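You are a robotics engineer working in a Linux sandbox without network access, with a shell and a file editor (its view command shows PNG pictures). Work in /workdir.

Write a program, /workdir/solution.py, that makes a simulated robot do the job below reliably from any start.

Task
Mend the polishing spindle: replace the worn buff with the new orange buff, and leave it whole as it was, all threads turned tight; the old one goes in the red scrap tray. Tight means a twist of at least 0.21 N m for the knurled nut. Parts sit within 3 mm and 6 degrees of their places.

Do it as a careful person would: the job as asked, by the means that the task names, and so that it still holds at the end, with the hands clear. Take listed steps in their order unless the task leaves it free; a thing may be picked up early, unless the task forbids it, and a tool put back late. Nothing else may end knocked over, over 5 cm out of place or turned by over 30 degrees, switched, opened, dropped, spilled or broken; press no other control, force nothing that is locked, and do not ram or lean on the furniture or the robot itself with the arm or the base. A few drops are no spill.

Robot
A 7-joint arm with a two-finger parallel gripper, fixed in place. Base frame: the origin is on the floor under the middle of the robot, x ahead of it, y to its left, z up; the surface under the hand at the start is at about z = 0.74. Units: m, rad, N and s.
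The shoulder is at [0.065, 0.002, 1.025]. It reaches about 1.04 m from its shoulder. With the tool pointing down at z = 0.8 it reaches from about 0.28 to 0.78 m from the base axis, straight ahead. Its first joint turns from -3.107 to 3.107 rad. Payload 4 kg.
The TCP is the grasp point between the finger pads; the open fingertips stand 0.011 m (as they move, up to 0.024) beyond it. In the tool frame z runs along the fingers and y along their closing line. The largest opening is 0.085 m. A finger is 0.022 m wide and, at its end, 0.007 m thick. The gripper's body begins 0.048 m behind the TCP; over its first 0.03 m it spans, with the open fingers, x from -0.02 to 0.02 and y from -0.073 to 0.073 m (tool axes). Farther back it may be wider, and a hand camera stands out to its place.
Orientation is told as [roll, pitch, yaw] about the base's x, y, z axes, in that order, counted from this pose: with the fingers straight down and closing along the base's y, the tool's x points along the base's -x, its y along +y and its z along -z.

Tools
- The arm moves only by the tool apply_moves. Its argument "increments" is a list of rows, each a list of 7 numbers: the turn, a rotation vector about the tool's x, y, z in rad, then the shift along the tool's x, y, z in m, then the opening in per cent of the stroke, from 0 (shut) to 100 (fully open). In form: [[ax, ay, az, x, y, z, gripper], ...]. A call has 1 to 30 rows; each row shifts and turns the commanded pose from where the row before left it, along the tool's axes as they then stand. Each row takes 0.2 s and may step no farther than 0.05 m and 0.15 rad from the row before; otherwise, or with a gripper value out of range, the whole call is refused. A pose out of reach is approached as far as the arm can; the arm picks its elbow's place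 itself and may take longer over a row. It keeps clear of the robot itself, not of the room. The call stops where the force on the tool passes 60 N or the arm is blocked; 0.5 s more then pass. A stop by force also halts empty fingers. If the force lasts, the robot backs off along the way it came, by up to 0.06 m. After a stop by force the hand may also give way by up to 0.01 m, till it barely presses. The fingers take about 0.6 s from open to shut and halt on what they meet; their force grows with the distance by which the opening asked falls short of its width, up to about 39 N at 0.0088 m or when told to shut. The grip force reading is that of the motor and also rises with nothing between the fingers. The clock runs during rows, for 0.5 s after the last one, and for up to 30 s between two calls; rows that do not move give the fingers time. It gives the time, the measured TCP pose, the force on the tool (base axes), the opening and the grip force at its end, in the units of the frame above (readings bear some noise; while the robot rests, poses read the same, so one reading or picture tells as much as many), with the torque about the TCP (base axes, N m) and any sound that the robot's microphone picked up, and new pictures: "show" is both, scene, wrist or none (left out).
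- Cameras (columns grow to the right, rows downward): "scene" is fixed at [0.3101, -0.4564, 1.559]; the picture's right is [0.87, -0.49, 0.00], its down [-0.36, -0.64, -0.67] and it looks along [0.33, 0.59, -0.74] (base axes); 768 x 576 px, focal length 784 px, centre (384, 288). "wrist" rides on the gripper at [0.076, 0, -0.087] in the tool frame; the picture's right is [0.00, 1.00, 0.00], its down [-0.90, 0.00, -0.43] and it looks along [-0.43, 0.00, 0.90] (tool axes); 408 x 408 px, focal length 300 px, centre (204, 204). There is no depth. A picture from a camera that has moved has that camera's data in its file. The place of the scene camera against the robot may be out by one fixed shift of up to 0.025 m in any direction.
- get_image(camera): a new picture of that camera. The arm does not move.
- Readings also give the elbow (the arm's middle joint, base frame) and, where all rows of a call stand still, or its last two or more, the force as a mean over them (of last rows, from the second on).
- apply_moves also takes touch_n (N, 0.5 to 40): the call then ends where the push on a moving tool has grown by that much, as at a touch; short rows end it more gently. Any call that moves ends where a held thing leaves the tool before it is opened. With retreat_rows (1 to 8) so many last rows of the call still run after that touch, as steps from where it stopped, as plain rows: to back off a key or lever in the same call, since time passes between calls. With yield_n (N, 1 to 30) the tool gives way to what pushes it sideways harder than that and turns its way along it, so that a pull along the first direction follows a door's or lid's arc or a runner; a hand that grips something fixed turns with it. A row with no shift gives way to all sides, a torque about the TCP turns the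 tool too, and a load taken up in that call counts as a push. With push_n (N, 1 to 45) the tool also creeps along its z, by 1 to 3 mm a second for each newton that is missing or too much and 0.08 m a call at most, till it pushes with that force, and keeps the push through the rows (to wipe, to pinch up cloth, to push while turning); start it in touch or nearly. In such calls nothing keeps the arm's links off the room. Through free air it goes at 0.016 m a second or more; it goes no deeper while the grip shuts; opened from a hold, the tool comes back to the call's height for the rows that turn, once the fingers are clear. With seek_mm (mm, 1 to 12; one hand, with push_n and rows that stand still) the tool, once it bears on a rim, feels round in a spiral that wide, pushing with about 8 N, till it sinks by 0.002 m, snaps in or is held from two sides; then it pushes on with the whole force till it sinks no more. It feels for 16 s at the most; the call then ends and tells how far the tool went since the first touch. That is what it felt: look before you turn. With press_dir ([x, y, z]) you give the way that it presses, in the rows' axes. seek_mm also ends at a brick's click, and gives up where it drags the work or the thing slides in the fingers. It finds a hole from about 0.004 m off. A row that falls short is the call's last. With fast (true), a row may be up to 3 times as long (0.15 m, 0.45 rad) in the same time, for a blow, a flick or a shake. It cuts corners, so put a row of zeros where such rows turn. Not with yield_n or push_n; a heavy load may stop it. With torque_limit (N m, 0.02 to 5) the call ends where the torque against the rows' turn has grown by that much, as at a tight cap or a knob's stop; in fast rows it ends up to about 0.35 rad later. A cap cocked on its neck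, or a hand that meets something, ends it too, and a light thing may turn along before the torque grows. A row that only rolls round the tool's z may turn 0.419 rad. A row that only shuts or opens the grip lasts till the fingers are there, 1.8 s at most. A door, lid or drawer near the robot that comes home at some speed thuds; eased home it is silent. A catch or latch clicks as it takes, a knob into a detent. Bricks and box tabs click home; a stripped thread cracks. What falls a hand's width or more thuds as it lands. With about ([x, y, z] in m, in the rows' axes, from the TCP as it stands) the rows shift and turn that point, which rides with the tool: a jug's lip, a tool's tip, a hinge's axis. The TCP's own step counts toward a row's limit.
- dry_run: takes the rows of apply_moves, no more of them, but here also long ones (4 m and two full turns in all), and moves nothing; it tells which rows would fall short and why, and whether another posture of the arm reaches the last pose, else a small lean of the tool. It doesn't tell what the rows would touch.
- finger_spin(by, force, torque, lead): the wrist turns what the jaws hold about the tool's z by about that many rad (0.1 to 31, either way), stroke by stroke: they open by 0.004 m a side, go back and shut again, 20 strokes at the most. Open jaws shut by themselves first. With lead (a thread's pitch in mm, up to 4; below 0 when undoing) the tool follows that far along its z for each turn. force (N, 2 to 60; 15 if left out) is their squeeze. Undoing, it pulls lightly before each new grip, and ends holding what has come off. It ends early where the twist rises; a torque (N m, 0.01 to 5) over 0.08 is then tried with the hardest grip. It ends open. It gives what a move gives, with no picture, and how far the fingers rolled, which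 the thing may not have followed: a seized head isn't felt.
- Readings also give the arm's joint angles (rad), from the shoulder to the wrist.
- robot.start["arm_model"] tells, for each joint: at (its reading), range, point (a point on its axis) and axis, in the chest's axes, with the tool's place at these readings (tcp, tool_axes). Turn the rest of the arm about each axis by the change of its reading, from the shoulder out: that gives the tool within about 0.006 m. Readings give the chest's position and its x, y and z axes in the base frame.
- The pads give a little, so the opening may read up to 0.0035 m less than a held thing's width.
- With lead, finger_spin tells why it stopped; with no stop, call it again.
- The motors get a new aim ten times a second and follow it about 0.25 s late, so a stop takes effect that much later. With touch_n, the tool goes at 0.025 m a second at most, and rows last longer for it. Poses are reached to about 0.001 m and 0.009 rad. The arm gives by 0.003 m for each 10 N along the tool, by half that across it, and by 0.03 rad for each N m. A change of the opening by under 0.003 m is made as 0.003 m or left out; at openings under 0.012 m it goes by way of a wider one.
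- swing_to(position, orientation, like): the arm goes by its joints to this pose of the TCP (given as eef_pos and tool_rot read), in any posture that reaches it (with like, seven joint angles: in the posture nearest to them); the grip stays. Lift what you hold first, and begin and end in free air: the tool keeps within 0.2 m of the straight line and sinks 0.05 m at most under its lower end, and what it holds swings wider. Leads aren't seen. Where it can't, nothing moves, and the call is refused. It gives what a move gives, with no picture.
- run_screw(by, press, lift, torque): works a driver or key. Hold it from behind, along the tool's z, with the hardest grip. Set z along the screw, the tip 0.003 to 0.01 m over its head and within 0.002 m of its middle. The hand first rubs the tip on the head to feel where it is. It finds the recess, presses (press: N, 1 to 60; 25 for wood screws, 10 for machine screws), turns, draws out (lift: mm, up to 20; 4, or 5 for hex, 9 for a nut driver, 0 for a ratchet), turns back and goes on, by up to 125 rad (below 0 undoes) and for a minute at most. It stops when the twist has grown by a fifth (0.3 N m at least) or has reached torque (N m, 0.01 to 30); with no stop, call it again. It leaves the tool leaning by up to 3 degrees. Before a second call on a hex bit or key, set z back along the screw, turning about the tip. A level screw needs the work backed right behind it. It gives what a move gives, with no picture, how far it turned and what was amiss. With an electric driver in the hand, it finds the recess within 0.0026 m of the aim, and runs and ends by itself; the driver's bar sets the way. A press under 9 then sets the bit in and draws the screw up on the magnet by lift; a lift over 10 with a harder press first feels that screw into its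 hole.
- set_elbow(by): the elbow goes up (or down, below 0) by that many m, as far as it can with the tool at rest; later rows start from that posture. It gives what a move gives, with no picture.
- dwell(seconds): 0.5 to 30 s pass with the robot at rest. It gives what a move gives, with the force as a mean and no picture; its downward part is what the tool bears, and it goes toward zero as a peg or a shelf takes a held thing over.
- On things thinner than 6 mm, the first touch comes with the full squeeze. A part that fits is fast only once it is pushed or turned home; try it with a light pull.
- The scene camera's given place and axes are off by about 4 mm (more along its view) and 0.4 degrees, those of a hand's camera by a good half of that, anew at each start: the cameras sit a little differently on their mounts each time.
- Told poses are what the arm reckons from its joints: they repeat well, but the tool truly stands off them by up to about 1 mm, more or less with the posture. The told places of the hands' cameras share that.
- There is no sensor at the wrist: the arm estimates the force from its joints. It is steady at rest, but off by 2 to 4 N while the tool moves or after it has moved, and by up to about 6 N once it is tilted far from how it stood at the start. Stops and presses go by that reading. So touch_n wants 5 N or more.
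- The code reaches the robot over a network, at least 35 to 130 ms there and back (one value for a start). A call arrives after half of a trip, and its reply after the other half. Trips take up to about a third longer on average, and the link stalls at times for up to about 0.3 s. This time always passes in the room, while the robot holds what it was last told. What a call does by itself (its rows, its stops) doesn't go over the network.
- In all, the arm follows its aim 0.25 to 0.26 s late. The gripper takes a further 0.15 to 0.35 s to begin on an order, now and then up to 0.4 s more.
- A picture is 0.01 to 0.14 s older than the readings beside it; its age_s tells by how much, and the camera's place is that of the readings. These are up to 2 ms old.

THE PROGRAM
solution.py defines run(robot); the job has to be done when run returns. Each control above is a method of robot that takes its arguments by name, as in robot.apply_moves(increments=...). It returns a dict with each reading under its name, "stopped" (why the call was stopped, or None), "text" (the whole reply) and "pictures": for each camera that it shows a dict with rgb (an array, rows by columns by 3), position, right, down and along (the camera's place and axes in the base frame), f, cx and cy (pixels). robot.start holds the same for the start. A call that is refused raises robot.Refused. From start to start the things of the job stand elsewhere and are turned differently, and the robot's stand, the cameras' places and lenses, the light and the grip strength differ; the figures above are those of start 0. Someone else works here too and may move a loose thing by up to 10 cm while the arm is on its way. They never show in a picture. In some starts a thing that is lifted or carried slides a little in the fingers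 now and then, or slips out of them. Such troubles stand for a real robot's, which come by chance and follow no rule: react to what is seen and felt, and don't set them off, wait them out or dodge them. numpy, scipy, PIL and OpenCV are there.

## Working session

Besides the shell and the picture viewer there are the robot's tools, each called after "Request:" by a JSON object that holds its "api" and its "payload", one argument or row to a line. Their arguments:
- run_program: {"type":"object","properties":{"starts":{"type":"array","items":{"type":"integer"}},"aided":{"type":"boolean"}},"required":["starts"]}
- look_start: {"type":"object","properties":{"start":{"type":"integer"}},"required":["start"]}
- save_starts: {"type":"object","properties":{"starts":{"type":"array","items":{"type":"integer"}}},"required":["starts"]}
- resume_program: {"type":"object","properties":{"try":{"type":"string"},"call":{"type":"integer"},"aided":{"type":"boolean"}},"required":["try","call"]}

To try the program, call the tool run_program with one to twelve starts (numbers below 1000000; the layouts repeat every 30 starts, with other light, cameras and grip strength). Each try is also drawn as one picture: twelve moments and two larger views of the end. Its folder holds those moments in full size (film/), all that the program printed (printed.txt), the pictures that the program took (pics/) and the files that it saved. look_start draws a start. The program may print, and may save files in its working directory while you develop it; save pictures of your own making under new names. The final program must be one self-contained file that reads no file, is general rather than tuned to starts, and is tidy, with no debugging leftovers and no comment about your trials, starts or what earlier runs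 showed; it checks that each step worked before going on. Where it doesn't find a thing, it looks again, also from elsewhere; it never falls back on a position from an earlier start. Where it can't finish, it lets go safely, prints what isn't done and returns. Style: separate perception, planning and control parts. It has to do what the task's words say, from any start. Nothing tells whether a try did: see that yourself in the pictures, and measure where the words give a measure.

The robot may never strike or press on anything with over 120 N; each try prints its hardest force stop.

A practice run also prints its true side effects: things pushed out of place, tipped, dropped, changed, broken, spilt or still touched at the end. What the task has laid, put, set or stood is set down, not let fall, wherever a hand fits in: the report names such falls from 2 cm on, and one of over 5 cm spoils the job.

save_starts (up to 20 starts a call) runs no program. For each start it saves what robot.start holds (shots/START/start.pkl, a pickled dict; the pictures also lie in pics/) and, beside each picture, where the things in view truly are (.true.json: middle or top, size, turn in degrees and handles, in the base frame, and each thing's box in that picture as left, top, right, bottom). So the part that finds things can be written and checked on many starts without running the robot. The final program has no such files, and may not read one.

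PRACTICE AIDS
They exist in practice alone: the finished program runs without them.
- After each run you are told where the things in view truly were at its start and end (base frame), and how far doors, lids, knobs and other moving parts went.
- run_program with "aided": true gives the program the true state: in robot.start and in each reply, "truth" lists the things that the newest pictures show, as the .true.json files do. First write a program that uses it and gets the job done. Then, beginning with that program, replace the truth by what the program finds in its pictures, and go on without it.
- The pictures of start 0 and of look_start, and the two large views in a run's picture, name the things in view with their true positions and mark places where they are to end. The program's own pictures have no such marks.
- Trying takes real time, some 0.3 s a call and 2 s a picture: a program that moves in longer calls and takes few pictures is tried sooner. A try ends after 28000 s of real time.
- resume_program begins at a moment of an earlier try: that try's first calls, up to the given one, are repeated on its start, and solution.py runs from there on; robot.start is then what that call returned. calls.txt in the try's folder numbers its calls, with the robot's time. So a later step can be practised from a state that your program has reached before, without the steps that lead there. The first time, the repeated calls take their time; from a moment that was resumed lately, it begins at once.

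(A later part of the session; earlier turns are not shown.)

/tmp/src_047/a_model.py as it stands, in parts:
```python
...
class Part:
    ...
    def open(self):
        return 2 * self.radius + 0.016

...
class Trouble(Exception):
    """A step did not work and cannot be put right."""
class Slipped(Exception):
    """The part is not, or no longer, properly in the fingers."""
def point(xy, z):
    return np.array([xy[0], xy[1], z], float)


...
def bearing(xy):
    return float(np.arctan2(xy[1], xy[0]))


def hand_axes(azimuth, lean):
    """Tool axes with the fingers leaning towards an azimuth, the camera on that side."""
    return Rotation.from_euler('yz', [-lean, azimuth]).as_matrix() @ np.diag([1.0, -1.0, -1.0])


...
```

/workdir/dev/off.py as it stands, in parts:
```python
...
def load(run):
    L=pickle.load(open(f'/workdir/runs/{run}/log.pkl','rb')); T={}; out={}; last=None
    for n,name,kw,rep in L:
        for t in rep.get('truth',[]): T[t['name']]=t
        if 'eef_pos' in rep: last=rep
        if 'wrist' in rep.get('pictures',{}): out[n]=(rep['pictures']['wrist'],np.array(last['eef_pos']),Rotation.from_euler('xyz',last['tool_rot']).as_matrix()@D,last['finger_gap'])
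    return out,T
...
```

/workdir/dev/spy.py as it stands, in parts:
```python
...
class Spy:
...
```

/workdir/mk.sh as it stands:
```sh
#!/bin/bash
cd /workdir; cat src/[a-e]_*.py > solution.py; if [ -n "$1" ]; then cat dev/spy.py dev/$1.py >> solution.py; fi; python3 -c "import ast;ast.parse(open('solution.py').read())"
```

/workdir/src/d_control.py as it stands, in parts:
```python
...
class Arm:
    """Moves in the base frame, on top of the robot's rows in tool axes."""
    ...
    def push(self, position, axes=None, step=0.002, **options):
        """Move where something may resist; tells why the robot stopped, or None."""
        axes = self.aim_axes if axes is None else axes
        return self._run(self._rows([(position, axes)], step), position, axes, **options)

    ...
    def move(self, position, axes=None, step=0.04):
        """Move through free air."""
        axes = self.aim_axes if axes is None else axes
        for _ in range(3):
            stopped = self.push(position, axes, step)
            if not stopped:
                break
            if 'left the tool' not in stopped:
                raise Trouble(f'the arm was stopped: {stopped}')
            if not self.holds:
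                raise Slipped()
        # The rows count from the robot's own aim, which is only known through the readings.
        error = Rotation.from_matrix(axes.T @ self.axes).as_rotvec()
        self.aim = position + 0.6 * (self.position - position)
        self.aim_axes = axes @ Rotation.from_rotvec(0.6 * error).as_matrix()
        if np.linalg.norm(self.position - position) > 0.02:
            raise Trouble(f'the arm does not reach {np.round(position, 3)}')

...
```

Request:
{"api": "run_program", "payload": {
  "starts": [45,46,53,54,55,56,57,58,59,60,61,62]
}}

```text
start 45: the program ran to its end; ended at 975 s after 533 calls; force stops 0; side effects: none; picture: runs/054_start45/film.png
truly, at the start (base frame, m): new orange buff middle [0.809, -0.203, 0.748], turned -109.0 degrees; yellow buff middle [0.695, -0.04, 0.83], turned -90.0 degrees; white buff middle [0.695, -0.04, 0.86], turned -90.0 degrees; steel flange middle [0.695, -0.04, 0.874], turned -90.0 degrees; knurled nut middle [0.695, -0.04, 0.887], turned -90.0 degrees; red tip cap middle [0.695, -0.04, 0.905], turned -90.0 degrees; worn buff middle [0.695, -0.04, 0.8], turned -90.0 degrees; red scrap tray top [0.755, 0.18, 0.744], turned -90.0 degrees
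truly, at the end (base frame, m): new orange buff middle [0.695, -0.04, 0.8], turned -81.0 degrees; yellow buff middle [0.695, -0.04, 0.83], turned -88.0 degrees; white buff middle [0.695, -0.04, 0.86], turned -89.0 degrees; steel flange middle [0.695, -0.04, 0.874], turned -90.0 degrees; knurled nut middle [0.695, -0.04, 0.887], turned 83.0 degrees; red tip cap middle [0.695, -0.04, 0.905], turned -88.0 degrees; worn buff middle [0.752, 0.177, 0.752], turned -72.0 degrees; red scrap tray top [0.755, 0.18, 0.744], turned -90.0 degrees; scrap tray middle [0.755, 0.18, 0.754], turned -90.0 degrees

start 46: the program ran to its end; ended at 1173 s after 722 calls; force stops 0; side effects: none; picture: runs/054_start46/film.png
truly, at the start (base frame, m): new orange buff middle [0.693, -0.056, 0.748], turned -17.0 degrees; yellow buff middle [0.545, 0.11, 0.83], turned -90.0 degrees; white buff middle [0.545, 0.11, 0.86], turned -90.0 degrees; steel flange middle [0.545, 0.11, 0.874], turned -90.0 degrees; knurled nut middle [0.545, 0.11, 0.887], turned -90.0 degrees; red tip cap middle [0.545, 0.11, 0.905], turned -90.0 degrees; worn buff middle [0.545, 0.11, 0.8], turned -90.0 degrees; red scrap tray top [0.605, 0.33, 0.744], turned -90.0 degrees
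truly, at the end (base frame, m): new orange buff middle [0.545, 0.11, 0.8], turned -1.0 degrees; yellow buff middle [0.545, 0.11, 0.83], turned 134.0 degrees; white buff middle [0.545, 0.11, 0.86], turned -92.0 degrees; steel flange middle [0.545, 0.11, 0.874], turned -91.0 degrees; knurled nut middle [0.545, 0.11, 0.887], turned 151.0 degrees; red tip cap middle [0.545, 0.11, 0.905], turned -90.0 degrees; worn buff middle [0.605, 0.328, 0.752], turned -74.0 degrees; red scrap tray top [0.605, 0.33, 0.744], turned -90.0 degrees; scrap tray middle [0.605, 0.33, 0.754], turned -90.0 degrees

start 53: the program ran to its end; ended at 1066 s after 589 calls; force stops 0; side effects: none; picture: runs/054_start53/film.png
truly, at the start (base frame, m): new orange buff middle [0.726, -0.173, 0.748], turned 148.0 degrees; yellow buff middle [0.645, -0.04, 0.83], turned -90.0 degrees; white buff middle [0.645, -0.04, 0.86], turned -90.0 degrees; steel flange middle [0.645, -0.04, 0.874], turned -90.0 degrees; knurled nut middle [0.645, -0.04, 0.887], turned -90.0 degrees; red tip cap middle [0.645, -0.04, 0.905], turned -90.0 degrees; worn buff middle [0.645, -0.04, 0.8], turned -90.0 degrees; red scrap tray top [0.705, 0.18, 0.744], turned -90.0 degrees
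truly, at the end (base frame, m): new orange buff middle [0.645, -0.04, 0.8], turned 158.0 degrees; yellow buff middle [0.645, -0.04, 0.83], turned -88.0 degrees; black spacer middle [0.645, -0.04, 0.845], turned -89.0 degrees; white buff middle [0.645, -0.04, 0.86], turned -88.0 degrees; steel flange middle [0.645, -0.04, 0.874], turned -90.0 degrees; knurled nut middle [0.645, -0.04, 0.887], turned 109.0 degrees; red tip cap middle [0.645, -0.04, 0.905], turned -87.0 degrees; worn buff middle [0.704, 0.186, 0.752], turned -69.0 degrees; red scrap tray top [0.705, 0.18, 0.744], turned -90.0 degrees; scrap tray middle [0.705, 0.18, 0.754], turned -90.0 degrees; orange bung middle [0.825, 0.585, 0.756], turned -90.0 degrees

start 54: the program ran to its end; ended at 883 s after 500 calls; force stops 0; side effects: none; picture: runs/054_start54/film.png
truly, at the start (base frame, m): new orange buff middle [0.421, -0.174, 0.748], turned -121.0 degrees; yellow buff middle [0.545, 0.01, 0.83], turned -90.0 degrees; white buff middle [0.545, 0.01, 0.86], turned -90.0 degrees; steel flange middle [0.545, 0.01, 0.874], turned -90.0 degrees; knurled nut middle [0.545, 0.01, 0.887], turned -90.0 degrees; red tip cap middle [0.545, 0.01, 0.905], turned -90.0 degrees; worn buff middle [0.545, 0.01, 0.8], turned -90.0 degrees; red scrap tray top [0.605, 0.23, 0.744], turned -90.0 degrees; scrap tray middle [0.605, 0.23, 0.754], turned -90.0 degrees
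truly, at the end (base frame, m): new orange buff middle [0.545, 0.01, 0.8], turned -97.0 degrees; yellow buff middle [0.545, 0.01, 0.83], turned -84.0 degrees; black spacer middle [0.545, 0.01, 0.845], turned -89.0 degrees; white buff middle [0.545, 0.01, 0.86], turned -89.0 degrees; steel flange middle [0.545, 0.01, 0.874], turned -90.0 degrees; knurled nut middle [0.545, 0.01, 0.887], turned 144.0 degrees; red tip cap middle [0.545, 0.01, 0.905], turned -89.0 degrees; worn buff middle [0.608, 0.229, 0.752], turned -70.0 degrees; red scrap tray top [0.605, 0.23, 0.744], turned -90.0 degrees; scrap tray middle [0.605, 0.23, 0.754], turned -90.0 degrees; orange bung middle [0.725, 0.635, 0.756], turned -90.0 degrees

start 55: the program ran to its end; ended at 1006 s after 574 calls; force stops 0; side effects: none; picture: runs/054_start55/film.png
truly, at the start (base frame, m): new orange buff middle [0.671, -0.165, 0.748], turned -72.0 degrees; yellow buff middle [0.645, 0.01, 0.83], turned -90.0 degrees; black spacer middle [0.645, 0.01, 0.845], turned -90.0 degrees; white buff middle [0.645, 0.01, 0.86], turned -90.0 degrees; steel flange middle [0.645, 0.01, 0.874], turned -90.0 degrees; knurled nut middle [0.645, 0.01, 0.887], turned -90.0 degrees; red tip cap middle [0.645, 0.01, 0.905], turned -90.0 degrees; worn buff middle [0.645, 0.01, 0.8], turned -90.0 degrees; red scrap tray top [0.705, 0.23, 0.744], turned -90.0 degrees
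truly, at the end (base frame, m): new orange buff middle [0.645, 0.01, 0.8], turned -61.0 degrees; yellow buff middle [0.645, 0.01, 0.83], turned -83.0 degrees; white buff middle [0.645, 0.01, 0.86], turned -87.0 degrees; steel flange middle [0.645, 0.01, 0.874], turned -89.0 degrees; worn buff middle [0.701, 0.231, 0.752], turned -68.0 degrees; red scrap tray top [0.706, 0.23, 0.744], turned -90.0 degrees; scrap tray middle [0.706, 0.23, 0.754], turned -90.0 degrees

start 56: the program ran to its end; ended at 552 s after 350 calls; force stops 0; side effects: none; picture: runs/054_start56/film.png
truly, at the start (base frame, m): new orange buff middle [0.518, -0.102, 0.748], turned 173.0 degrees; yellow buff middle [0.495, 0.11, 0.83], turned -90.0 degrees; black spacer middle [0.495, 0.11, 0.845], turned -90.0 degrees; white buff middle [0.495, 0.11, 0.86], turned -90.0 degrees; steel flange middle [0.495, 0.11, 0.874], turned -90.0 degrees; knurled nut middle [0.495, 0.11, 0.887], turned -90.0 degrees; red tip cap middle [0.495, 0.11, 0.905], turned -90.0 degrees; worn buff middle [0.495, 0.11, 0.8], turned -90.0 degrees; red scrap tray top [0.555, 0.33, 0.744], turned -90.0 degrees; leaflet middle [0.719, 0.002, 0.873], turned -104.0 degrees
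truly, at the end (base frame, m): new orange buff middle [0.495, 0.11, 0.8], turned 174.0 degrees; yellow buff middle [0.495, 0.11, 0.83], turned -92.0 degrees; black spacer middle [0.334, 0.262, 0.747], turned -65.0 degrees; white buff middle [0.334, 0.094, 0.748], turned -87.0 degrees; steel flange middle [0.35, 0.182, 0.746], turned -75.0 degrees; knurled nut middle [0.43, 0.302, 0.746], turned -122.0 degrees; red tip cap middle [0.458, 0.235, 0.749], turned -72.0 degrees; worn buff middle [0.555, 0.33, 0.752], turned -73.0 degrees; red scrap tray top [0.555, 0.33, 0.744], turned -90.0 degrees; scrap tray middle [0.555, 0.33, 0.754], turned -90.0 degrees
Stopped: the arm was stopped: stopped in row 6: the arm was blocked (arm near the robot's body); the commanded pose is now the measured one. Not done: put on the upper spacer; put on the white buff; put on the steel flange; put on the knurled nut; tighten the nut; put on the tip cap; check that the worn buff is still in the tray

start 57: the program ran to its end; ended at 959 s after 547 calls; force stops 0; side effects: none; picture: runs/054_start57/film.png
truly, at the start (base frame, m): new orange buff middle [0.611, -0.143, 0.748], turned 177.0 degrees; yellow buff middle [0.545, 0.01, 0.83], turned -90.0 degrees; white buff middle [0.545, 0.01, 0.86], turned -90.0 degrees; steel flange middle [0.545, 0.01, 0.874], turned -90.0 degrees; knurled nut middle [0.545, 0.01, 0.887], turned -90.0 degrees; red tip cap middle [0.545, 0.01, 0.905], turned -90.0 degrees; worn buff middle [0.545, 0.01, 0.8], turned -90.0 degrees; red scrap tray top [0.605, 0.23, 0.744], turned -90.0 degrees
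truly, at the end (base frame, m): new orange buff middle [0.545, 0.01, 0.8], turned -169.0 degrees; yellow buff middle [0.545, 0.01, 0.83], turned -85.0 degrees; white buff middle [0.545, 0.01, 0.86], turned -83.0 degrees; steel flange middle [0.545, 0.01, 0.874], turned -88.0 degrees; knurled nut middle [0.545, 0.01, 0.887], turned 139.0 degrees; red tip cap middle [0.545, 0.01, 0.905], turned -87.0 degrees; worn buff middle [0.605, 0.232, 0.752], turned -66.0 degrees; red scrap tray top [0.605, 0.23, 0.744], turned -90.0 degrees; scrap tray middle [0.605, 0.23, 0.754], turned -90.0 degrees

start 58: the program ran to its end; ended at 1036 s after 553 calls; force stops 0; side effects: none; picture: runs/054_start58/film.png
truly, at the start (base frame, m): new orange buff middle [0.638, -0.074, 0.748], turned 177.0 degrees; yellow buff middle [0.595, 0.11, 0.83], turned -90.0 degrees; white buff middle [0.595, 0.11, 0.86], turned -90.0 degrees; steel flange middle [0.595, 0.11, 0.874], turned -90.0 degrees; knurled nut middle [0.595, 0.11, 0.887], turned -90.0 degrees; red tip cap middle [0.595, 0.11, 0.905], turned -90.0 degrees; worn buff middle [0.595, 0.11, 0.8], turned -90.0 degrees; red scrap tray top [0.655, 0.33, 0.744], turned -90.0 degrees
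truly, at the end (base frame, m): new orange buff middle [0.595, 0.11, 0.8], turned -167.0 degrees; yellow buff middle [0.595, 0.11, 0.83], turned -90.0 degrees; white buff middle [0.595, 0.11, 0.86], turned -90.0 degrees; steel flange middle [0.595, 0.11, 0.874], turned -96.0 degrees; knurled nut middle [0.595, 0.11, 0.887], turned 153.0 degrees; red tip cap middle [0.595, 0.11, 0.905], turned -90.0 degrees; worn buff middle [0.651, 0.332, 0.752], turned -86.0 degrees; red scrap tray top [0.655, 0.33, 0.744], turned -90.0 degrees; scrap tray middle [0.655, 0.33, 0.754], turned -90.0 degrees

start 59: the program ran to its end; ended at 993 s after 535 calls; force stops 0; side effects: none; picture: runs/054_start59/film.png
truly, at the start (base frame, m): new orange buff middle [0.499, -0.248, 0.748], turned 168.0 degrees; yellow buff middle [0.545, -0.04, 0.83], turned -90.0 degrees; white buff middle [0.545, -0.04, 0.86], turned -90.0 degrees; steel flange middle [0.545, -0.04, 0.874], turned -90.0 degrees; knurled nut middle [0.545, -0.04, 0.887], turned -90.0 degrees; red tip cap middle [0.545, -0.04, 0.905], turned -90.0 degrees; worn buff middle [0.545, -0.04, 0.8], turned -90.0 degrees; red scrap tray top [0.605, 0.18, 0.744], turned -90.0 degrees
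truly, at the end (base frame, m): new orange buff middle [0.545, -0.04, 0.8], turned 168.0 degrees; yellow buff middle [0.545, -0.04, 0.83], turned -89.0 degrees; black spacer middle [0.545, -0.04, 0.845], turned -97.0 degrees; white buff middle [0.545, -0.04, 0.86], turned -89.0 degrees; steel flange middle [0.545, -0.04, 0.874], turned -89.0 degrees; knurled nut middle [0.545, -0.04, 0.887], turned 145.0 degrees; red tip cap middle [0.545, -0.04, 0.905], turned -90.0 degrees; worn buff middle [0.606, 0.181, 0.752], turned -68.0 degrees; red scrap tray top [0.605, 0.18, 0.744], turned -90.0 degrees; scrap tray middle [0.605, 0.18, 0.754], turned -90.0 degrees; orange bung middle [0.725, 0.585, 0.756], turned -90.0 degrees

start 60: the program ran to its end; ended at 997 s after 532 calls; force stops 0; side effects: none; picture: runs/054_start60/film.png
truly, at the start (base frame, m): new orange buff middle [0.593, -0.147, 0.748], turned 118.0 degrees; black spacer middle [0.595, 0.06, 0.815], turned -90.0 degrees; yellow buff middle [0.595, 0.06, 0.83], turned -90.0 degrees; black spacer middle [0.595, 0.06, 0.845], turned -90.0 degrees; white buff middle [0.595, 0.06, 0.86], turned -90.0 degrees; steel flange middle [0.595, 0.06, 0.874], turned -90.0 degrees; knurled nut middle [0.595, 0.06, 0.887], turned -90.0 degrees; red tip cap middle [0.595, 0.06, 0.905], turned -90.0 degrees; worn buff middle [0.595, 0.06, 0.8], turned -90.0 degrees; red scrap tray top [0.655, 0.28, 0.744], turned -90.0 degrees
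truly, at the end (base frame, m): new orange buff middle [0.595, 0.06, 0.8], turned 115.0 degrees; black spacer middle [0.595, 0.06, 0.815], turned -90.0 degrees; yellow buff middle [0.595, 0.06, 0.83], turned -89.0 degrees; black spacer middle [0.595, 0.06, 0.845], turned -80.0 degrees; white buff middle [0.595, 0.06, 0.86], turned -91.0 degrees; steel flange middle [0.595, 0.06, 0.874], turned -90.0 degrees; knurled nut middle [0.595, 0.06, 0.887], turned 143.0 degrees; red tip cap middle [0.595, 0.06, 0.905], turned -89.0 degrees; worn buff middle [0.653, 0.279, 0.752], turned -74.0 degrees; red scrap tray top [0.655, 0.28, 0.744], turned -90.0 degrees; scrap tray middle [0.655, 0.28, 0.754], turned -90.0 degrees

start 61: the program ran to its end; ended at 949 s after 501 calls; force stops 0; side effects: none; picture: runs/054_start61/film.png
truly, at the start (base frame, m): new orange buff middle [0.689, -0.24, 0.748], turned -8.0 degrees; yellow buff middle [0.595, 0.01, 0.83], turned -90.0 degrees; white buff middle [0.595, 0.01, 0.86], turned -90.0 degrees; steel flange middle [0.595, 0.01, 0.874], turned -90.0 degrees; knurled nut middle [0.595, 0.01, 0.887], turned -90.0 degrees; red tip cap middle [0.595, 0.01, 0.905], turned -90.0 degrees; worn buff middle [0.595, 0.01, 0.8], turned -90.0 degrees; red scrap tray top [0.655, 0.23, 0.744], turned -90.0 degrees
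truly, at the end (base frame, m): new orange buff middle [0.595, 0.01, 0.8], turned 11.0 degrees; yellow buff middle [0.595, 0.01, 0.83], turned -88.0 degrees; black spacer middle [0.595, 0.01, 0.845], turned -89.0 degrees; white buff middle [0.595, 0.01, 0.86], turned -85.0 degrees; steel flange middle [0.595, 0.01, 0.874], turned -91.0 degrees; knurled nut middle [0.595, 0.01, 0.887], turned 136.0 degrees; red tip cap middle [0.595, 0.01, 0.905], turned -89.0 degrees; worn buff middle [0.655, 0.228, 0.752], turned -65.0 degrees; red scrap tray top [0.655, 0.23, 0.744], turned -90.0 degrees; scrap tray middle [0.655, 0.23, 0.754], turned -90.0 degrees; orange bung middle [0.775, 0.635, 0.756], turned -90.0 degrees

start 62: the program ran to its end; ended at 930 s after 499 calls; force stops 0; side effects: none; picture: runs/054_start62/film.png
truly, at the start (base frame, m): new orange buff middle [0.695, -0.182, 0.748], turned -40.0 degrees; yellow buff middle [0.695, -0.04, 0.83], turned -90.0 degrees; white buff middle [0.695, -0.04, 0.86], turned -90.0 degrees; steel flange middle [0.695, -0.04, 0.874], turned -90.0 degrees; knurled nut middle [0.695, -0.04, 0.887], turned -90.0 degrees; red tip cap middle [0.695, -0.04, 0.905], turned -90.0 degrees; worn buff middle [0.695, -0.04, 0.8], turned -90.0 degrees; red scrap tray top [0.755, 0.18, 0.744], turned -90.0 degrees
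truly, at the end (base frame, m): new orange buff middle [0.695, -0.04, 0.8], turned -31.0 degrees; yellow buff middle [0.695, -0.04, 0.83], turned -88.0 degrees; white buff middle [0.695, -0.04, 0.86], turned -89.0 degrees; steel flange middle [0.695, -0.04, 0.874], turned -91.0 degrees; knurled nut middle [0.695, -0.04, 0.887], turned 149.0 degrees; red tip cap middle [0.695, -0.04, 0.905], turned -89.0 degrees; worn buff middle [0.75, 0.18, 0.752], turned -70.0 degrees; red scrap tray top [0.755, 0.18, 0.744], turned -90.0 degrees; scrap tray middle [0.755, 0.18, 0.754], turned -90.0 degrees
```

```bash
cd /workdir; python3 -c "
import cv2
a=cv2.imread('runs/054_start55/film.png')[600:];b=cv2.imread('runs/054_start56/film.png')[600:]
import numpy as np
cv2.imwrite('/tmp/two.png',np.vstack([a,b]))"; tail -5 runs/054_start56/calls.txt; ./mk.sh t1
```

```text
346 547.9 s apply_moves
347 548.0 s get_image
348 550.0 s apply_moves
349 551.4 s apply_moves
350 552.4 s apply_moves
```

View /tmp/two.png

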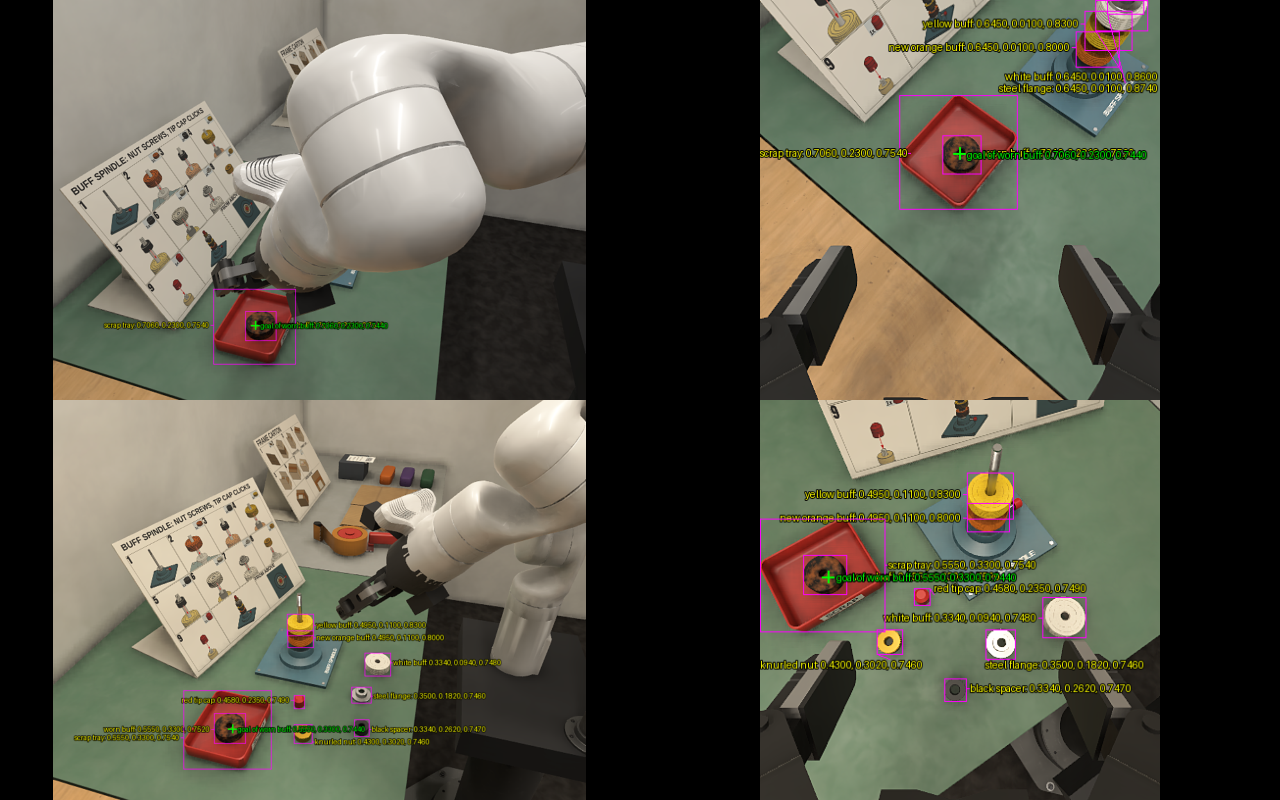

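Request:
{"api": "run_program", "payload": {
  "starts": [56]
}}

```text
start 56: the program ran to its end; ended at 916 s after 504 calls; force stops 0; side effects: none; picture: runs/055_start56/film.png
truly, at the start (base frame, m): new orange buff middle [0.518, -0.102, 0.748], turned 173.0 degrees; yellow buff middle [0.495, 0.11, 0.83], turned -90.0 degrees; black spacer middle [0.495, 0.11, 0.845], turned -90.0 degrees; white buff middle [0.495, 0.11, 0.86], turned -90.0 degrees; steel flange middle [0.495, 0.11, 0.874], turned -90.0 degrees; knurled nut middle [0.495, 0.11, 0.887], turned -90.0 degrees; red tip cap middle [0.495, 0.11, 0.905], turned -90.0 degrees; worn buff middle [0.495, 0.11, 0.8], turned -90.0 degrees; red scrap tray top [0.555, 0.33, 0.744], turned -90.0 degrees; leaflet middle [0.719, 0.002, 0.873], turned -104.0 degrees
truly, at the end (base frame, m): new orange buff middle [0.495, 0.11, 0.8], turned 174.0 degrees; yellow buff middle [0.495, 0.11, 0.83], turned -90.0 degrees; white buff middle [0.495, 0.11, 0.86], turned -92.0 degrees; steel flange middle [0.495, 0.11, 0.874], turned -91.0 degrees; knurled nut middle [0.495, 0.11, 0.887], turned 139.0 degrees; worn buff middle [0.555, 0.329, 0.752], turned -74.0 degrees; red scrap tray top [0.555, 0.33, 0.744], turned -90.0 degrees; scrap tray middle [0.555, 0.33, 0.754], turned -90.0 degrees
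```

```bash
cd /workdir; cat > dev/t10.py <<'E'
def run(robot):
    print(robot.start['text'])
E
./mk.sh t10; python3 - <<'E'
import pickle,numpy as np
log=pickle.load(open('/workdir/runs/055_start56/log.pkl','rb'))
last=None
for n,name,kw,rep in log:
    if 'joint angles' in rep and rep['eef_pos'][2]>0.95:
        p=np.array(rep['eef_pos'])
        if last is None or np.linalg.norm(p[:2]-last[:2])>0.05: print(n,rep['eef_pos'],rep['joint angles'],rep['elbow'])
        last=p
E
```

```text
1 [0.4594, 0.021, 1.0985] [-0.716, 0.4, -1.148, 1.429, 0.363, 1.541, 2.73] [0.1729, -0.111, 1.4149]
3 [0.4605, 0.1947, 1.1603] [0.48, -0.068, 0.003, 1.703, 0.045, 0.963, -0.086] [0.0369, -0.0181, 1.4451]
5 [0.5, -0.0005, 1.16] [0.091, -0.086, 0.087, 1.721, 0.01, 0.96, -0.01] [0.0251, -0.009, 1.444]
7 [0.4609, -0.1952, 1.1598] [-0.698, -0.066, -0.188, 1.703, -0.087, 0.958, 0.134] [0.0339, 0.0151, 1.4449]
9 [0.5999, 0.0003, 1.0793] [0.031, 0.401, 0.058, 1.264, -0.03, 1.276, 0.028] [0.2249, 0.0002, 1.412]
10 [0.4957, 0.1117, 0.9648] [-0.593, 0.497, -0.546, 1.833, -0.567, 0.925, 1.883] [0.22, -0.1161, 1.396]
19 [0.4603, 0.1618, 0.9645] [1.218, 0.508, 0.538, 1.791, 0.511, 1.068, -1.99] [0.1382, 0.1932, 1.391]
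21 [0.4936, 0.1107, 0.9635] [1.105, 0.49, 0.567, 1.831, 0.55, 0.965, -1.908] [0.1561, 0.1772, 1.394]
31 [0.3921, 0.2421, 0.9645] [1.445, 0.429, 0.443, 1.897, 0.609, 1.033, -2.053] [0.0881, 0.175, 1.406]
36 [0.4949, 0.1099, 0.9635] [0.623, 0.433, 0.55, 1.637, -0.243, 1.14, -1.799] [0.2089, 0.1001, 1.4052]
98 [0.43, 0.3015, 0.964] [1.058, 0.503, 0.585, 1.538, -0.291, 1.187, -1.005] [0.1658, 0.176, 1.392]
103 [0.4903, 0.1154, 0.9648] [1.382, 0.618, 1.016, 1.831, 0.229, 0.887, -1.6] [0.1148, 0.2421, 1.365]
114 [0.3448, 0.1866, 0.9634] [1.707, 0.353, 0.689, 2.084, 0.567, 1.004, -2.119] [0.0461, 0.1481, 1.4179]
122 [0.493, 0.1132, 0.9631] [1.223, 0.534, 0.749, 1.827, 0.435, 0.932, -1.799] [0.141, 0.203, 1.3849]
149 [0.3317, 0.0971, 0.9644] [1.684, 0.251, 0.785, 2.224, 0.593, 1.019, -2.208] [0.0551, 0.1089, 1.431]
154 [0.4914, 0.1154, 0.9631] [1.227, 0.529, 0.744, 1.831, 0.436, 0.93, -1.808] [0.1398, 0.2011, 1.3859]
167 [0.3269, 0.2657, 0.9625] [1.696, 0.4, 0.503, 1.976, 0.597, 1.044, -2.115] [0.045, 0.1658, 1.4111]
173 [0.4915, 0.113, 0.9643] [1.168, 0.506, 0.649, 1.834, 0.508, 0.951, -1.876] [0.148, 0.1879, 1.3909]
195 [0.3648, -0.0055, 0.9642] [1.278, 0.257, 0.761, 2.215, 0.628, 0.984, -2.173] [0.099, 0.1041, 1.4309]
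200 [0.4912, 0.1167, 0.9635] [1.161, 0.508, 0.632, 1.826, 0.508, 0.962, -1.887] [0.1488, 0.1881, 1.391]
217 [0.4304, 0.4252, 0.9631] [1.449, 0.707, 0.419, 1.395, 0.485, 1.122, -1.777] [0.099, 0.2722, 1.343]
222 [0.4909, 0.1153, 0.9641] [1.171, 0.508, 0.651, 1.829, 0.497, 0.955, -1.871] [0.1469, 0.1891, 1.3911]
247 [0.5511, 0.3317, 0.9624] [1.192, 0.764, 0.483, 1.304, 0.421, 1.117, -1.686] [0.1741, 0.2699, 1.326]
254 [0.4206, 0.4343, 1.0047] [1.429, 0.785, 0.456, 1.1, 0.377, 1.449, -1.81] [0.1078, 0.296, 1.321]
256 [0.5141, -0.0984, 0.9633] [0.777, 0.38, 0.763, 2.059, 0.691, 0.565, -1.641] [0.1791, 0.1072, 1.414]
268 [0.4924, 0.1147, 0.9635] [1.14, 0.499, 0.607, 1.829, 0.524, 0.96, -1.887] [0.152, 0.1829, 1.392]
289 [0.4333, 0.424, 0.9628] [1.431, 0.707, 0.403, 1.388, 0.492, 1.127, -1.78] [0.104, 0.272, 1.3429]
300 [0.4911, 0.1162, 0.9636] [1.147, 0.499, 0.613, 1.829, 0.518, 0.96, -1.888] [0.15, 0.1839, 1.392]
318 [0.3641, -0.0049, 0.9642] [1.279, 0.258, 0.756, 2.215, 0.63, 0.988, -2.178] [0.099, 0.1049, 1.4311]
330 [0.4927, 0.1156, 0.9634] [1.152, 0.508, 0.623, 1.826, 0.517, 0.96, -1.881] [0.151, 0.1869, 1.3901]
349 [0.3285, 0.2663, 0.9639] [1.663, 0.389, 0.466, 1.972, 0.606, 1.051, -2.126] [0.051, 0.162, 1.413]
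360 [0.4914, 0.1161, 0.9633] [1.157, 0.506, 0.63, 1.827, 0.508, 0.96, -1.878] [0.1489, 0.187, 1.3911]
376 [0.3313, 0.0977, 0.9631] [1.55, 0.232, 0.616, 2.22, 0.625, 1.047, -2.269] [0.0693, 0.1, 1.433]
388 [0.4934, 0.1144, 0.9637] [1.14, 0.504, 0.616, 1.822, 0.515, 0.962, -1.88] [0.152, 0.185, 1.391]
404 [0.3442, 0.1867, 0.9637] [1.585, 0.325, 0.525, 2.082, 0.618, 1.038, -2.182] [0.064, 0.138, 1.422]
415 [0.4912, 0.1167, 0.9633] [1.15, 0.508, 0.62, 1.822, 0.513, 0.965, -1.881] [0.1511, 0.1871, 1.3911]
428 [0.4246, 0.3056, 0.9641] [1.436, 0.548, 0.471, 1.703, 0.539, 1.042, -1.913] [0.0951, 0.2191, 1.383]
439 [0.4908, 0.1161, 0.9643] [1.161, 0.501, 0.635, 1.831, 0.508, 0.956, -1.88] [0.148, 0.1859, 1.392]
473 [0.3931, 0.2418, 0.9633] [1.754, 0.536, 0.913, 1.908, 0.365, 0.922, -1.801] [0.028, 0.2169, 1.384]
484 [0.4909, 0.1168, 0.9641] [1.351, 0.595, 0.946, 1.833, 0.295, 0.892, -1.67] [0.1199, 0.232, 1.37]
501 [0.4205, 0.4345, 1.0045] [1.553, 0.836, 0.744, 1.108, 0.176, 1.412, -1.679] [0.0731, 0.3148, 1.3038]
```

Request:
{"api": "resume_program", "payload": {
  "try": "054_start56",
  "call": 348
}}

```text
start 56: the program ran to its end; ended at 550 s after 0 calls; force stops 0; side effects: none; picture: runs/056_start56/film.png
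truly, at the start (base frame, m): new orange buff middle [0.518, -0.102, 0.748], turned 173.0 degrees; yellow buff middle [0.495, 0.11, 0.83], turned -90.0 degrees; black spacer middle [0.495, 0.11, 0.845], turned -90.0 degrees; white buff middle [0.495, 0.11, 0.86], turned -90.0 degrees; steel flange middle [0.495, 0.11, 0.874], turned -90.0 degrees; knurled nut middle [0.495, 0.11, 0.887], turned -90.0 degrees; red tip cap middle [0.495, 0.11, 0.905], turned -90.0 degrees; worn buff middle [0.495, 0.11, 0.8], turned -90.0 degrees; red scrap tray top [0.555, 0.33, 0.744], turned -90.0 degrees; leaflet middle [0.719, 0.002, 0.873], turned -104.0 degrees
truly, at the end (base frame, m): new orange buff middle [0.495, 0.11, 0.8], turned 174.0 degrees; yellow buff middle [0.495, 0.11, 0.83], turned -92.0 degrees; black spacer middle [0.334, 0.262, 0.747], turned -65.0 degrees; white buff middle [0.334, 0.094, 0.748], turned -87.0 degrees; steel flange middle [0.35, 0.182, 0.746], turned -75.0 degrees; knurled nut middle [0.43, 0.302, 0.746], turned -122.0 degrees; red tip cap middle [0.458, 0.235, 0.749], turned -72.0 degrees; worn buff middle [0.555, 0.33, 0.752], turned -73.0 degrees; red scrap tray top [0.555, 0.33, 0.744], turned -90.0 degrees; scrap tray middle [0.555, 0.33, 0.754], turned -90.0 degrees
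t: 550.0
eef_pos: [0.3423, 0.2514, 0.9649]
tool_rot: [0.0, 0.7, 2.567]
contact_force: [1.8, 1.5, 2.4]
torque: [-0.31, 0.21, -0.18]
finger_gap: 0.0418
finger_force: 0.0
joint angles: [1.674, 0.391, 0.55, 1.981, 0.585, 1.023, -2.082]
elbow: [0.0489, 0.1628, 1.412]
joints allow a turn about the tool's z of: [0.0, -5.411]
chest position: [-0.0001, -0.0003, 1.0247]
chest axes: [[1.0, 0.0, 0.0], [0.0, 1.0, 0.0001], [0.0, -0.0001, 1.0]]
stops so far: 1
stopped in row 6: the arm was blocked (arm near the robot's body); the commanded pose is now the measured one
```

```bash
cd /workdir; cat > dev/t10.py <<'E'
def run(robot):
    spy = Spy(robot); arm = Arm(spy); arm.opening = 0.042
    def show(): print(arm.reading['eef_pos'], arm.reading['joint angles'], arm.reading['stopped'], re.findall('joints allow.*', arm.reading['text']))
    axes = arm.axes
    for k in range(3):
        arm.push(np.array([0.3285, 0.2663, 0.964]), axes, 0.04); show()
    for k in range(3):
        arm.push(np.array([0.4914, 0.1161, 0.964]), hand_axes(0.218 - 1.2, 0.7), 0.04); show()
        arm.push(np.array([0.3285, 0.2663, 0.964]), axes, 0.04); show()
    for p in ([0.31, 0.28], [0.29, 0.28], [0.27, 0.28], [0.27, 0.24], [0.27, 0.2], [0.27, 0.15], [0.27, 0.1]):
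        arm.push(point(p, 0.964), hand_axes(bearing(p) - 1.2, 0.7), 0.04); show()
E
./mk.sh t10; grep -rl "near the robot" runs/*/trace.txt runs/*/printed.txt 2>/dev/null | head; grep -rh "joints allow" runs/04*/trace.txt | cut -c1-250 | head -5
```

```text
runs/054_start56/printed.txt
runs/056_start56/printed.txt
```

Request:
{"api": "resume_program", "payload": {
  "try": "054_start56",
  "call": 348
}}

```text
start 56: the program ran to its end; ended at 572 s after 16 calls; force stops 0; side effects: none; picture: runs/057_start56/film.png
truly, at the start (base frame, m): new orange buff middle [0.518, -0.102, 0.748], turned 173.0 degrees; yellow buff middle [0.495, 0.11, 0.83], turned -90.0 degrees; black spacer middle [0.495, 0.11, 0.845], turned -90.0 degrees; white buff middle [0.495, 0.11, 0.86], turned -90.0 degrees; steel flange middle [0.495, 0.11, 0.874], turned -90.0 degrees; knurled nut middle [0.495, 0.11, 0.887], turned -90.0 degrees; red tip cap middle [0.495, 0.11, 0.905], turned -90.0 degrees; worn buff middle [0.495, 0.11, 0.8], turned -90.0 degrees; red scrap tray top [0.555, 0.33, 0.744], turned -90.0 degrees; leaflet middle [0.719, 0.002, 0.873], turned -104.0 degrees
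truly, at the end (base frame, m): new orange buff middle [0.495, 0.11, 0.8], turned 174.0 degrees; yellow buff middle [0.495, 0.11, 0.83], turned -92.0 degrees; black spacer middle [0.334, 0.262, 0.747], turned -65.0 degrees; white buff middle [0.334, 0.094, 0.748], turned -87.0 degrees; steel flange middle [0.35, 0.182, 0.746], turned -75.0 degrees; knurled nut middle [0.43, 0.302, 0.746], turned -122.0 degrees; red tip cap middle [0.458, 0.235, 0.749], turned -72.0 degrees; worn buff middle [0.555, 0.33, 0.752], turned -73.0 degrees; red scrap tray top [0.555, 0.33, 0.744], turned -90.0 degrees; scrap tray middle [0.555, 0.33, 0.754], turned -90.0 degrees
[0.3293, 0.2656, 0.9635] [1.677, 0.408, 0.504, 1.95, 0.571, 1.063, -2.114] None ["joints allow a turn about the tool's z of: [0.0, -5.585]"]
[0.3291, 0.2655, 0.9634] [1.677, 0.408, 0.503, 1.95, 0.571, 1.061, -2.112] None ["joints allow a turn about the tool's z of: [0.0, -5.585]"]
[0.3291, 0.2655, 0.9634] [1.677, 0.407, 0.503, 1.95, 0.571, 1.061, -2.112] None ["joints allow a turn about the tool's z of: [0.0, -5.585]"]
[0.4918, 0.1146, 0.9636] [1.162, 0.51, 0.646, 1.822, 0.494, 0.96, -1.864] None ["joints allow a turn about the tool's z of: [2.793, -5.411]"]
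[0.329, 0.2663, 0.9631] [1.667, 0.41, 0.487, 1.948, 0.578, 1.068, -2.121] None ["joints allow a turn about the tool's z of: [0.0, -5.585]"]
[0.4924, 0.1149, 0.9636] [1.155, 0.508, 0.634, 1.826, 0.506, 0.958, -1.874] None ["joints allow a turn about the tool's z of: [2.793, -5.411]"]
[0.3286, 0.2656, 0.9633] [1.681, 0.407, 0.504, 1.953, 0.572, 1.061, -2.115] None ["joints allow a turn about the tool's z of: [0.0, -5.585]"]
[0.4914, 0.1163, 0.9629] [1.173, 0.513, 0.649, 1.829, 0.503, 0.953, -1.88] None ["joints allow a turn about the tool's z of: [2.793, -5.411]"]
[0.33, 0.2659, 0.9637] [1.665, 0.408, 0.489, 1.946, 0.574, 1.068, -2.117] None ["joints allow a turn about the tool's z of: [0.0, -5.585]"]
[0.3112, 0.2795, 0.9633] [1.689, 0.377, 0.417, 1.981, 0.627, 1.056, -2.14] None ["joints allow a turn about the tool's z of: [0.0, -5.585]"]
[0.2913, 0.2795, 0.9631] [1.707, 0.354, 0.358, 2.012, 0.648, 1.073, -2.192] None ["joints allow a turn about the tool's z of: [0.0, -5.585]"]
[0.2705, 0.2793, 0.9634] [1.724, 0.332, 0.295, 2.037, 0.66, 1.096, -2.236] None ["joints allow a turn about the tool's z of: [0.0, -5.585]"]
[0.2708, 0.2401, 0.9635] [1.717, 0.286, 0.309, 2.11, 0.654, 1.107, -2.288] None ["joints allow a turn about the tool's z of: [0.524, -5.585]"]
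[0.2699, 0.1999, 0.9633] [1.703, 0.232, 0.323, 2.187, 0.648, 1.11, -2.344] None ["joints allow a turn about the tool's z of: [0.698, -5.585]"]
[0.2701, 0.1497, 0.9628] [1.669, 0.185, 0.349, 2.258, 0.632, 1.129, -2.403] None ["joints allow a turn about the tool's z of: [0.698, -5.585]"]
[0.2705, 0.0995, 0.963] [1.609, 0.141, 0.389, 2.316, 0.614, 1.147, -2.449] None ["joints allow a turn about the tool's z of: [0.524, -5.585]"]
```

```bash
cd /workdir; python3 - <<'E'
import pickle,glob,numpy as np,re
for d in sorted(glob.glob('shots/*'),key=lambda d:int(d.split('/')[1])):
    s=pickle.load(open(d+'/start.pkl','rb')); print(d.split('/')[1],np.round(s['pictures']['scene']['position'],2),end='; ')
print()
import json
print(glob.glob('runs/055_start56/*'))
log=pickle.load(open('runs/055_start56/log.pkl','rb'))
print(sum('joints allow' in l[3]['text'] for l in log),len(log))
E
ls runs/054_start56/film | head -20
```

```text
0 [ 0.31 -0.46  1.56]; 1 [ 0.2  -0.6   1.38]; 2 [ 0.39 -0.02  1.73]; 3 [ 0.44 -0.73  1.44]; 4 [ 0.31 -0.49  1.58]; 5 [ 0.33 -0.58  1.55]; 6 [ 0.39 -0.4   1.58]; 7 [ 0.29 -0.06  1.76]; 8 [0.32 0.59 1.36]; 9 [ 0.43 -0.21  1.76]; 10 [ 0.28 -0.09  1.76]; 11 [ 0.37 -0.09  1.7 ]; 12 [0.28 0.06 1.78]; 13 [ 0.37 -0.15  1.71]; 14 [0.36 0.09 1.74]; 15 [ 0.3  -0.73  1.8 ]; 16 [0.33 0.27 1.74]; 17 [0.26 0.21 1.76]; 18 [ 0.24 -0.07  1.75]; 19 [ 0.24 -0.1   1.75]; 20 [ 0.12 -0.62  1.75]; 21 [0.12 0.35 1.54]; 22 [ 0.3  -0.13  1.73]; 23 [0.34 0.01 1.72]; 24 [0.25 0.01 1.82]; 25 [0.32 0.61 1.46]; 26 [0.19 0.11 1.71]; 27 [ 0.28 -0.46  1.52]; 28 [0.2  0.56 1.57]; 29 [ 0.16 -0.97  1.58]; 
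['runs/055_start56/film', 'runs/055_start56/calls.txt', 'runs/055_start56/solution.py', 'runs/055_start56/trace.txt', 'runs/055_start56/printed.txt', 'runs/055_start56/pics', 'runs/055_start56/log.pkl', 'runs/055_start56/film.png']
448 504
00_0s.png
01_29s.png
02_53s.png
03_79s.png
04_105s.png
05_136s.png
06_184s.png
07_234s.png
08_294s.png
09_365s.png
10_453s.png
11_552s.png
```

```bash
cd /workdir; python3 - <<'E'
def sub(f,a,b):
    t=open(f).read(); assert t.count(a)==1,(f,a,t.count(a)); open(f,'w').write(t.replace(a,b))
sub('src/d_control.py','''        """Move through free air."""
        axes = self.aim_axes if axes is None else axes
        for _ in range(3):
            stopped = self.push(position, axes, step)
            if not stopped:
                break
            if 'left the tool' not in stopped:
                raise Trouble(f'the arm was stopped: {stopped}')
            if not self.holds:
                raise Slipped()
''','''        """Move through free air, going on more slowly if the arm checks itself near its body."""
        axes = self.aim_axes if axes is None else axes
        for _ in range(4):
            stopped = self.push(position, axes, step)
            if not stopped:
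                break
            if 'near the robot' in stopped:
                step /= 2
            elif 'left the tool' not in stopped:
                raise Trouble(f'the arm was stopped: {stopped}')
            elif not self.holds:
                raise Slipped()
''')
E
./mk.sh t1; grep -rhoE "the arm was blocked[^;|]*" runs/*/trace.txt | sort | uniq -c
```

```text
      3 the arm was blocked (forearm on something outside) 
      1 the arm was blocked (hand on something outside) 
```

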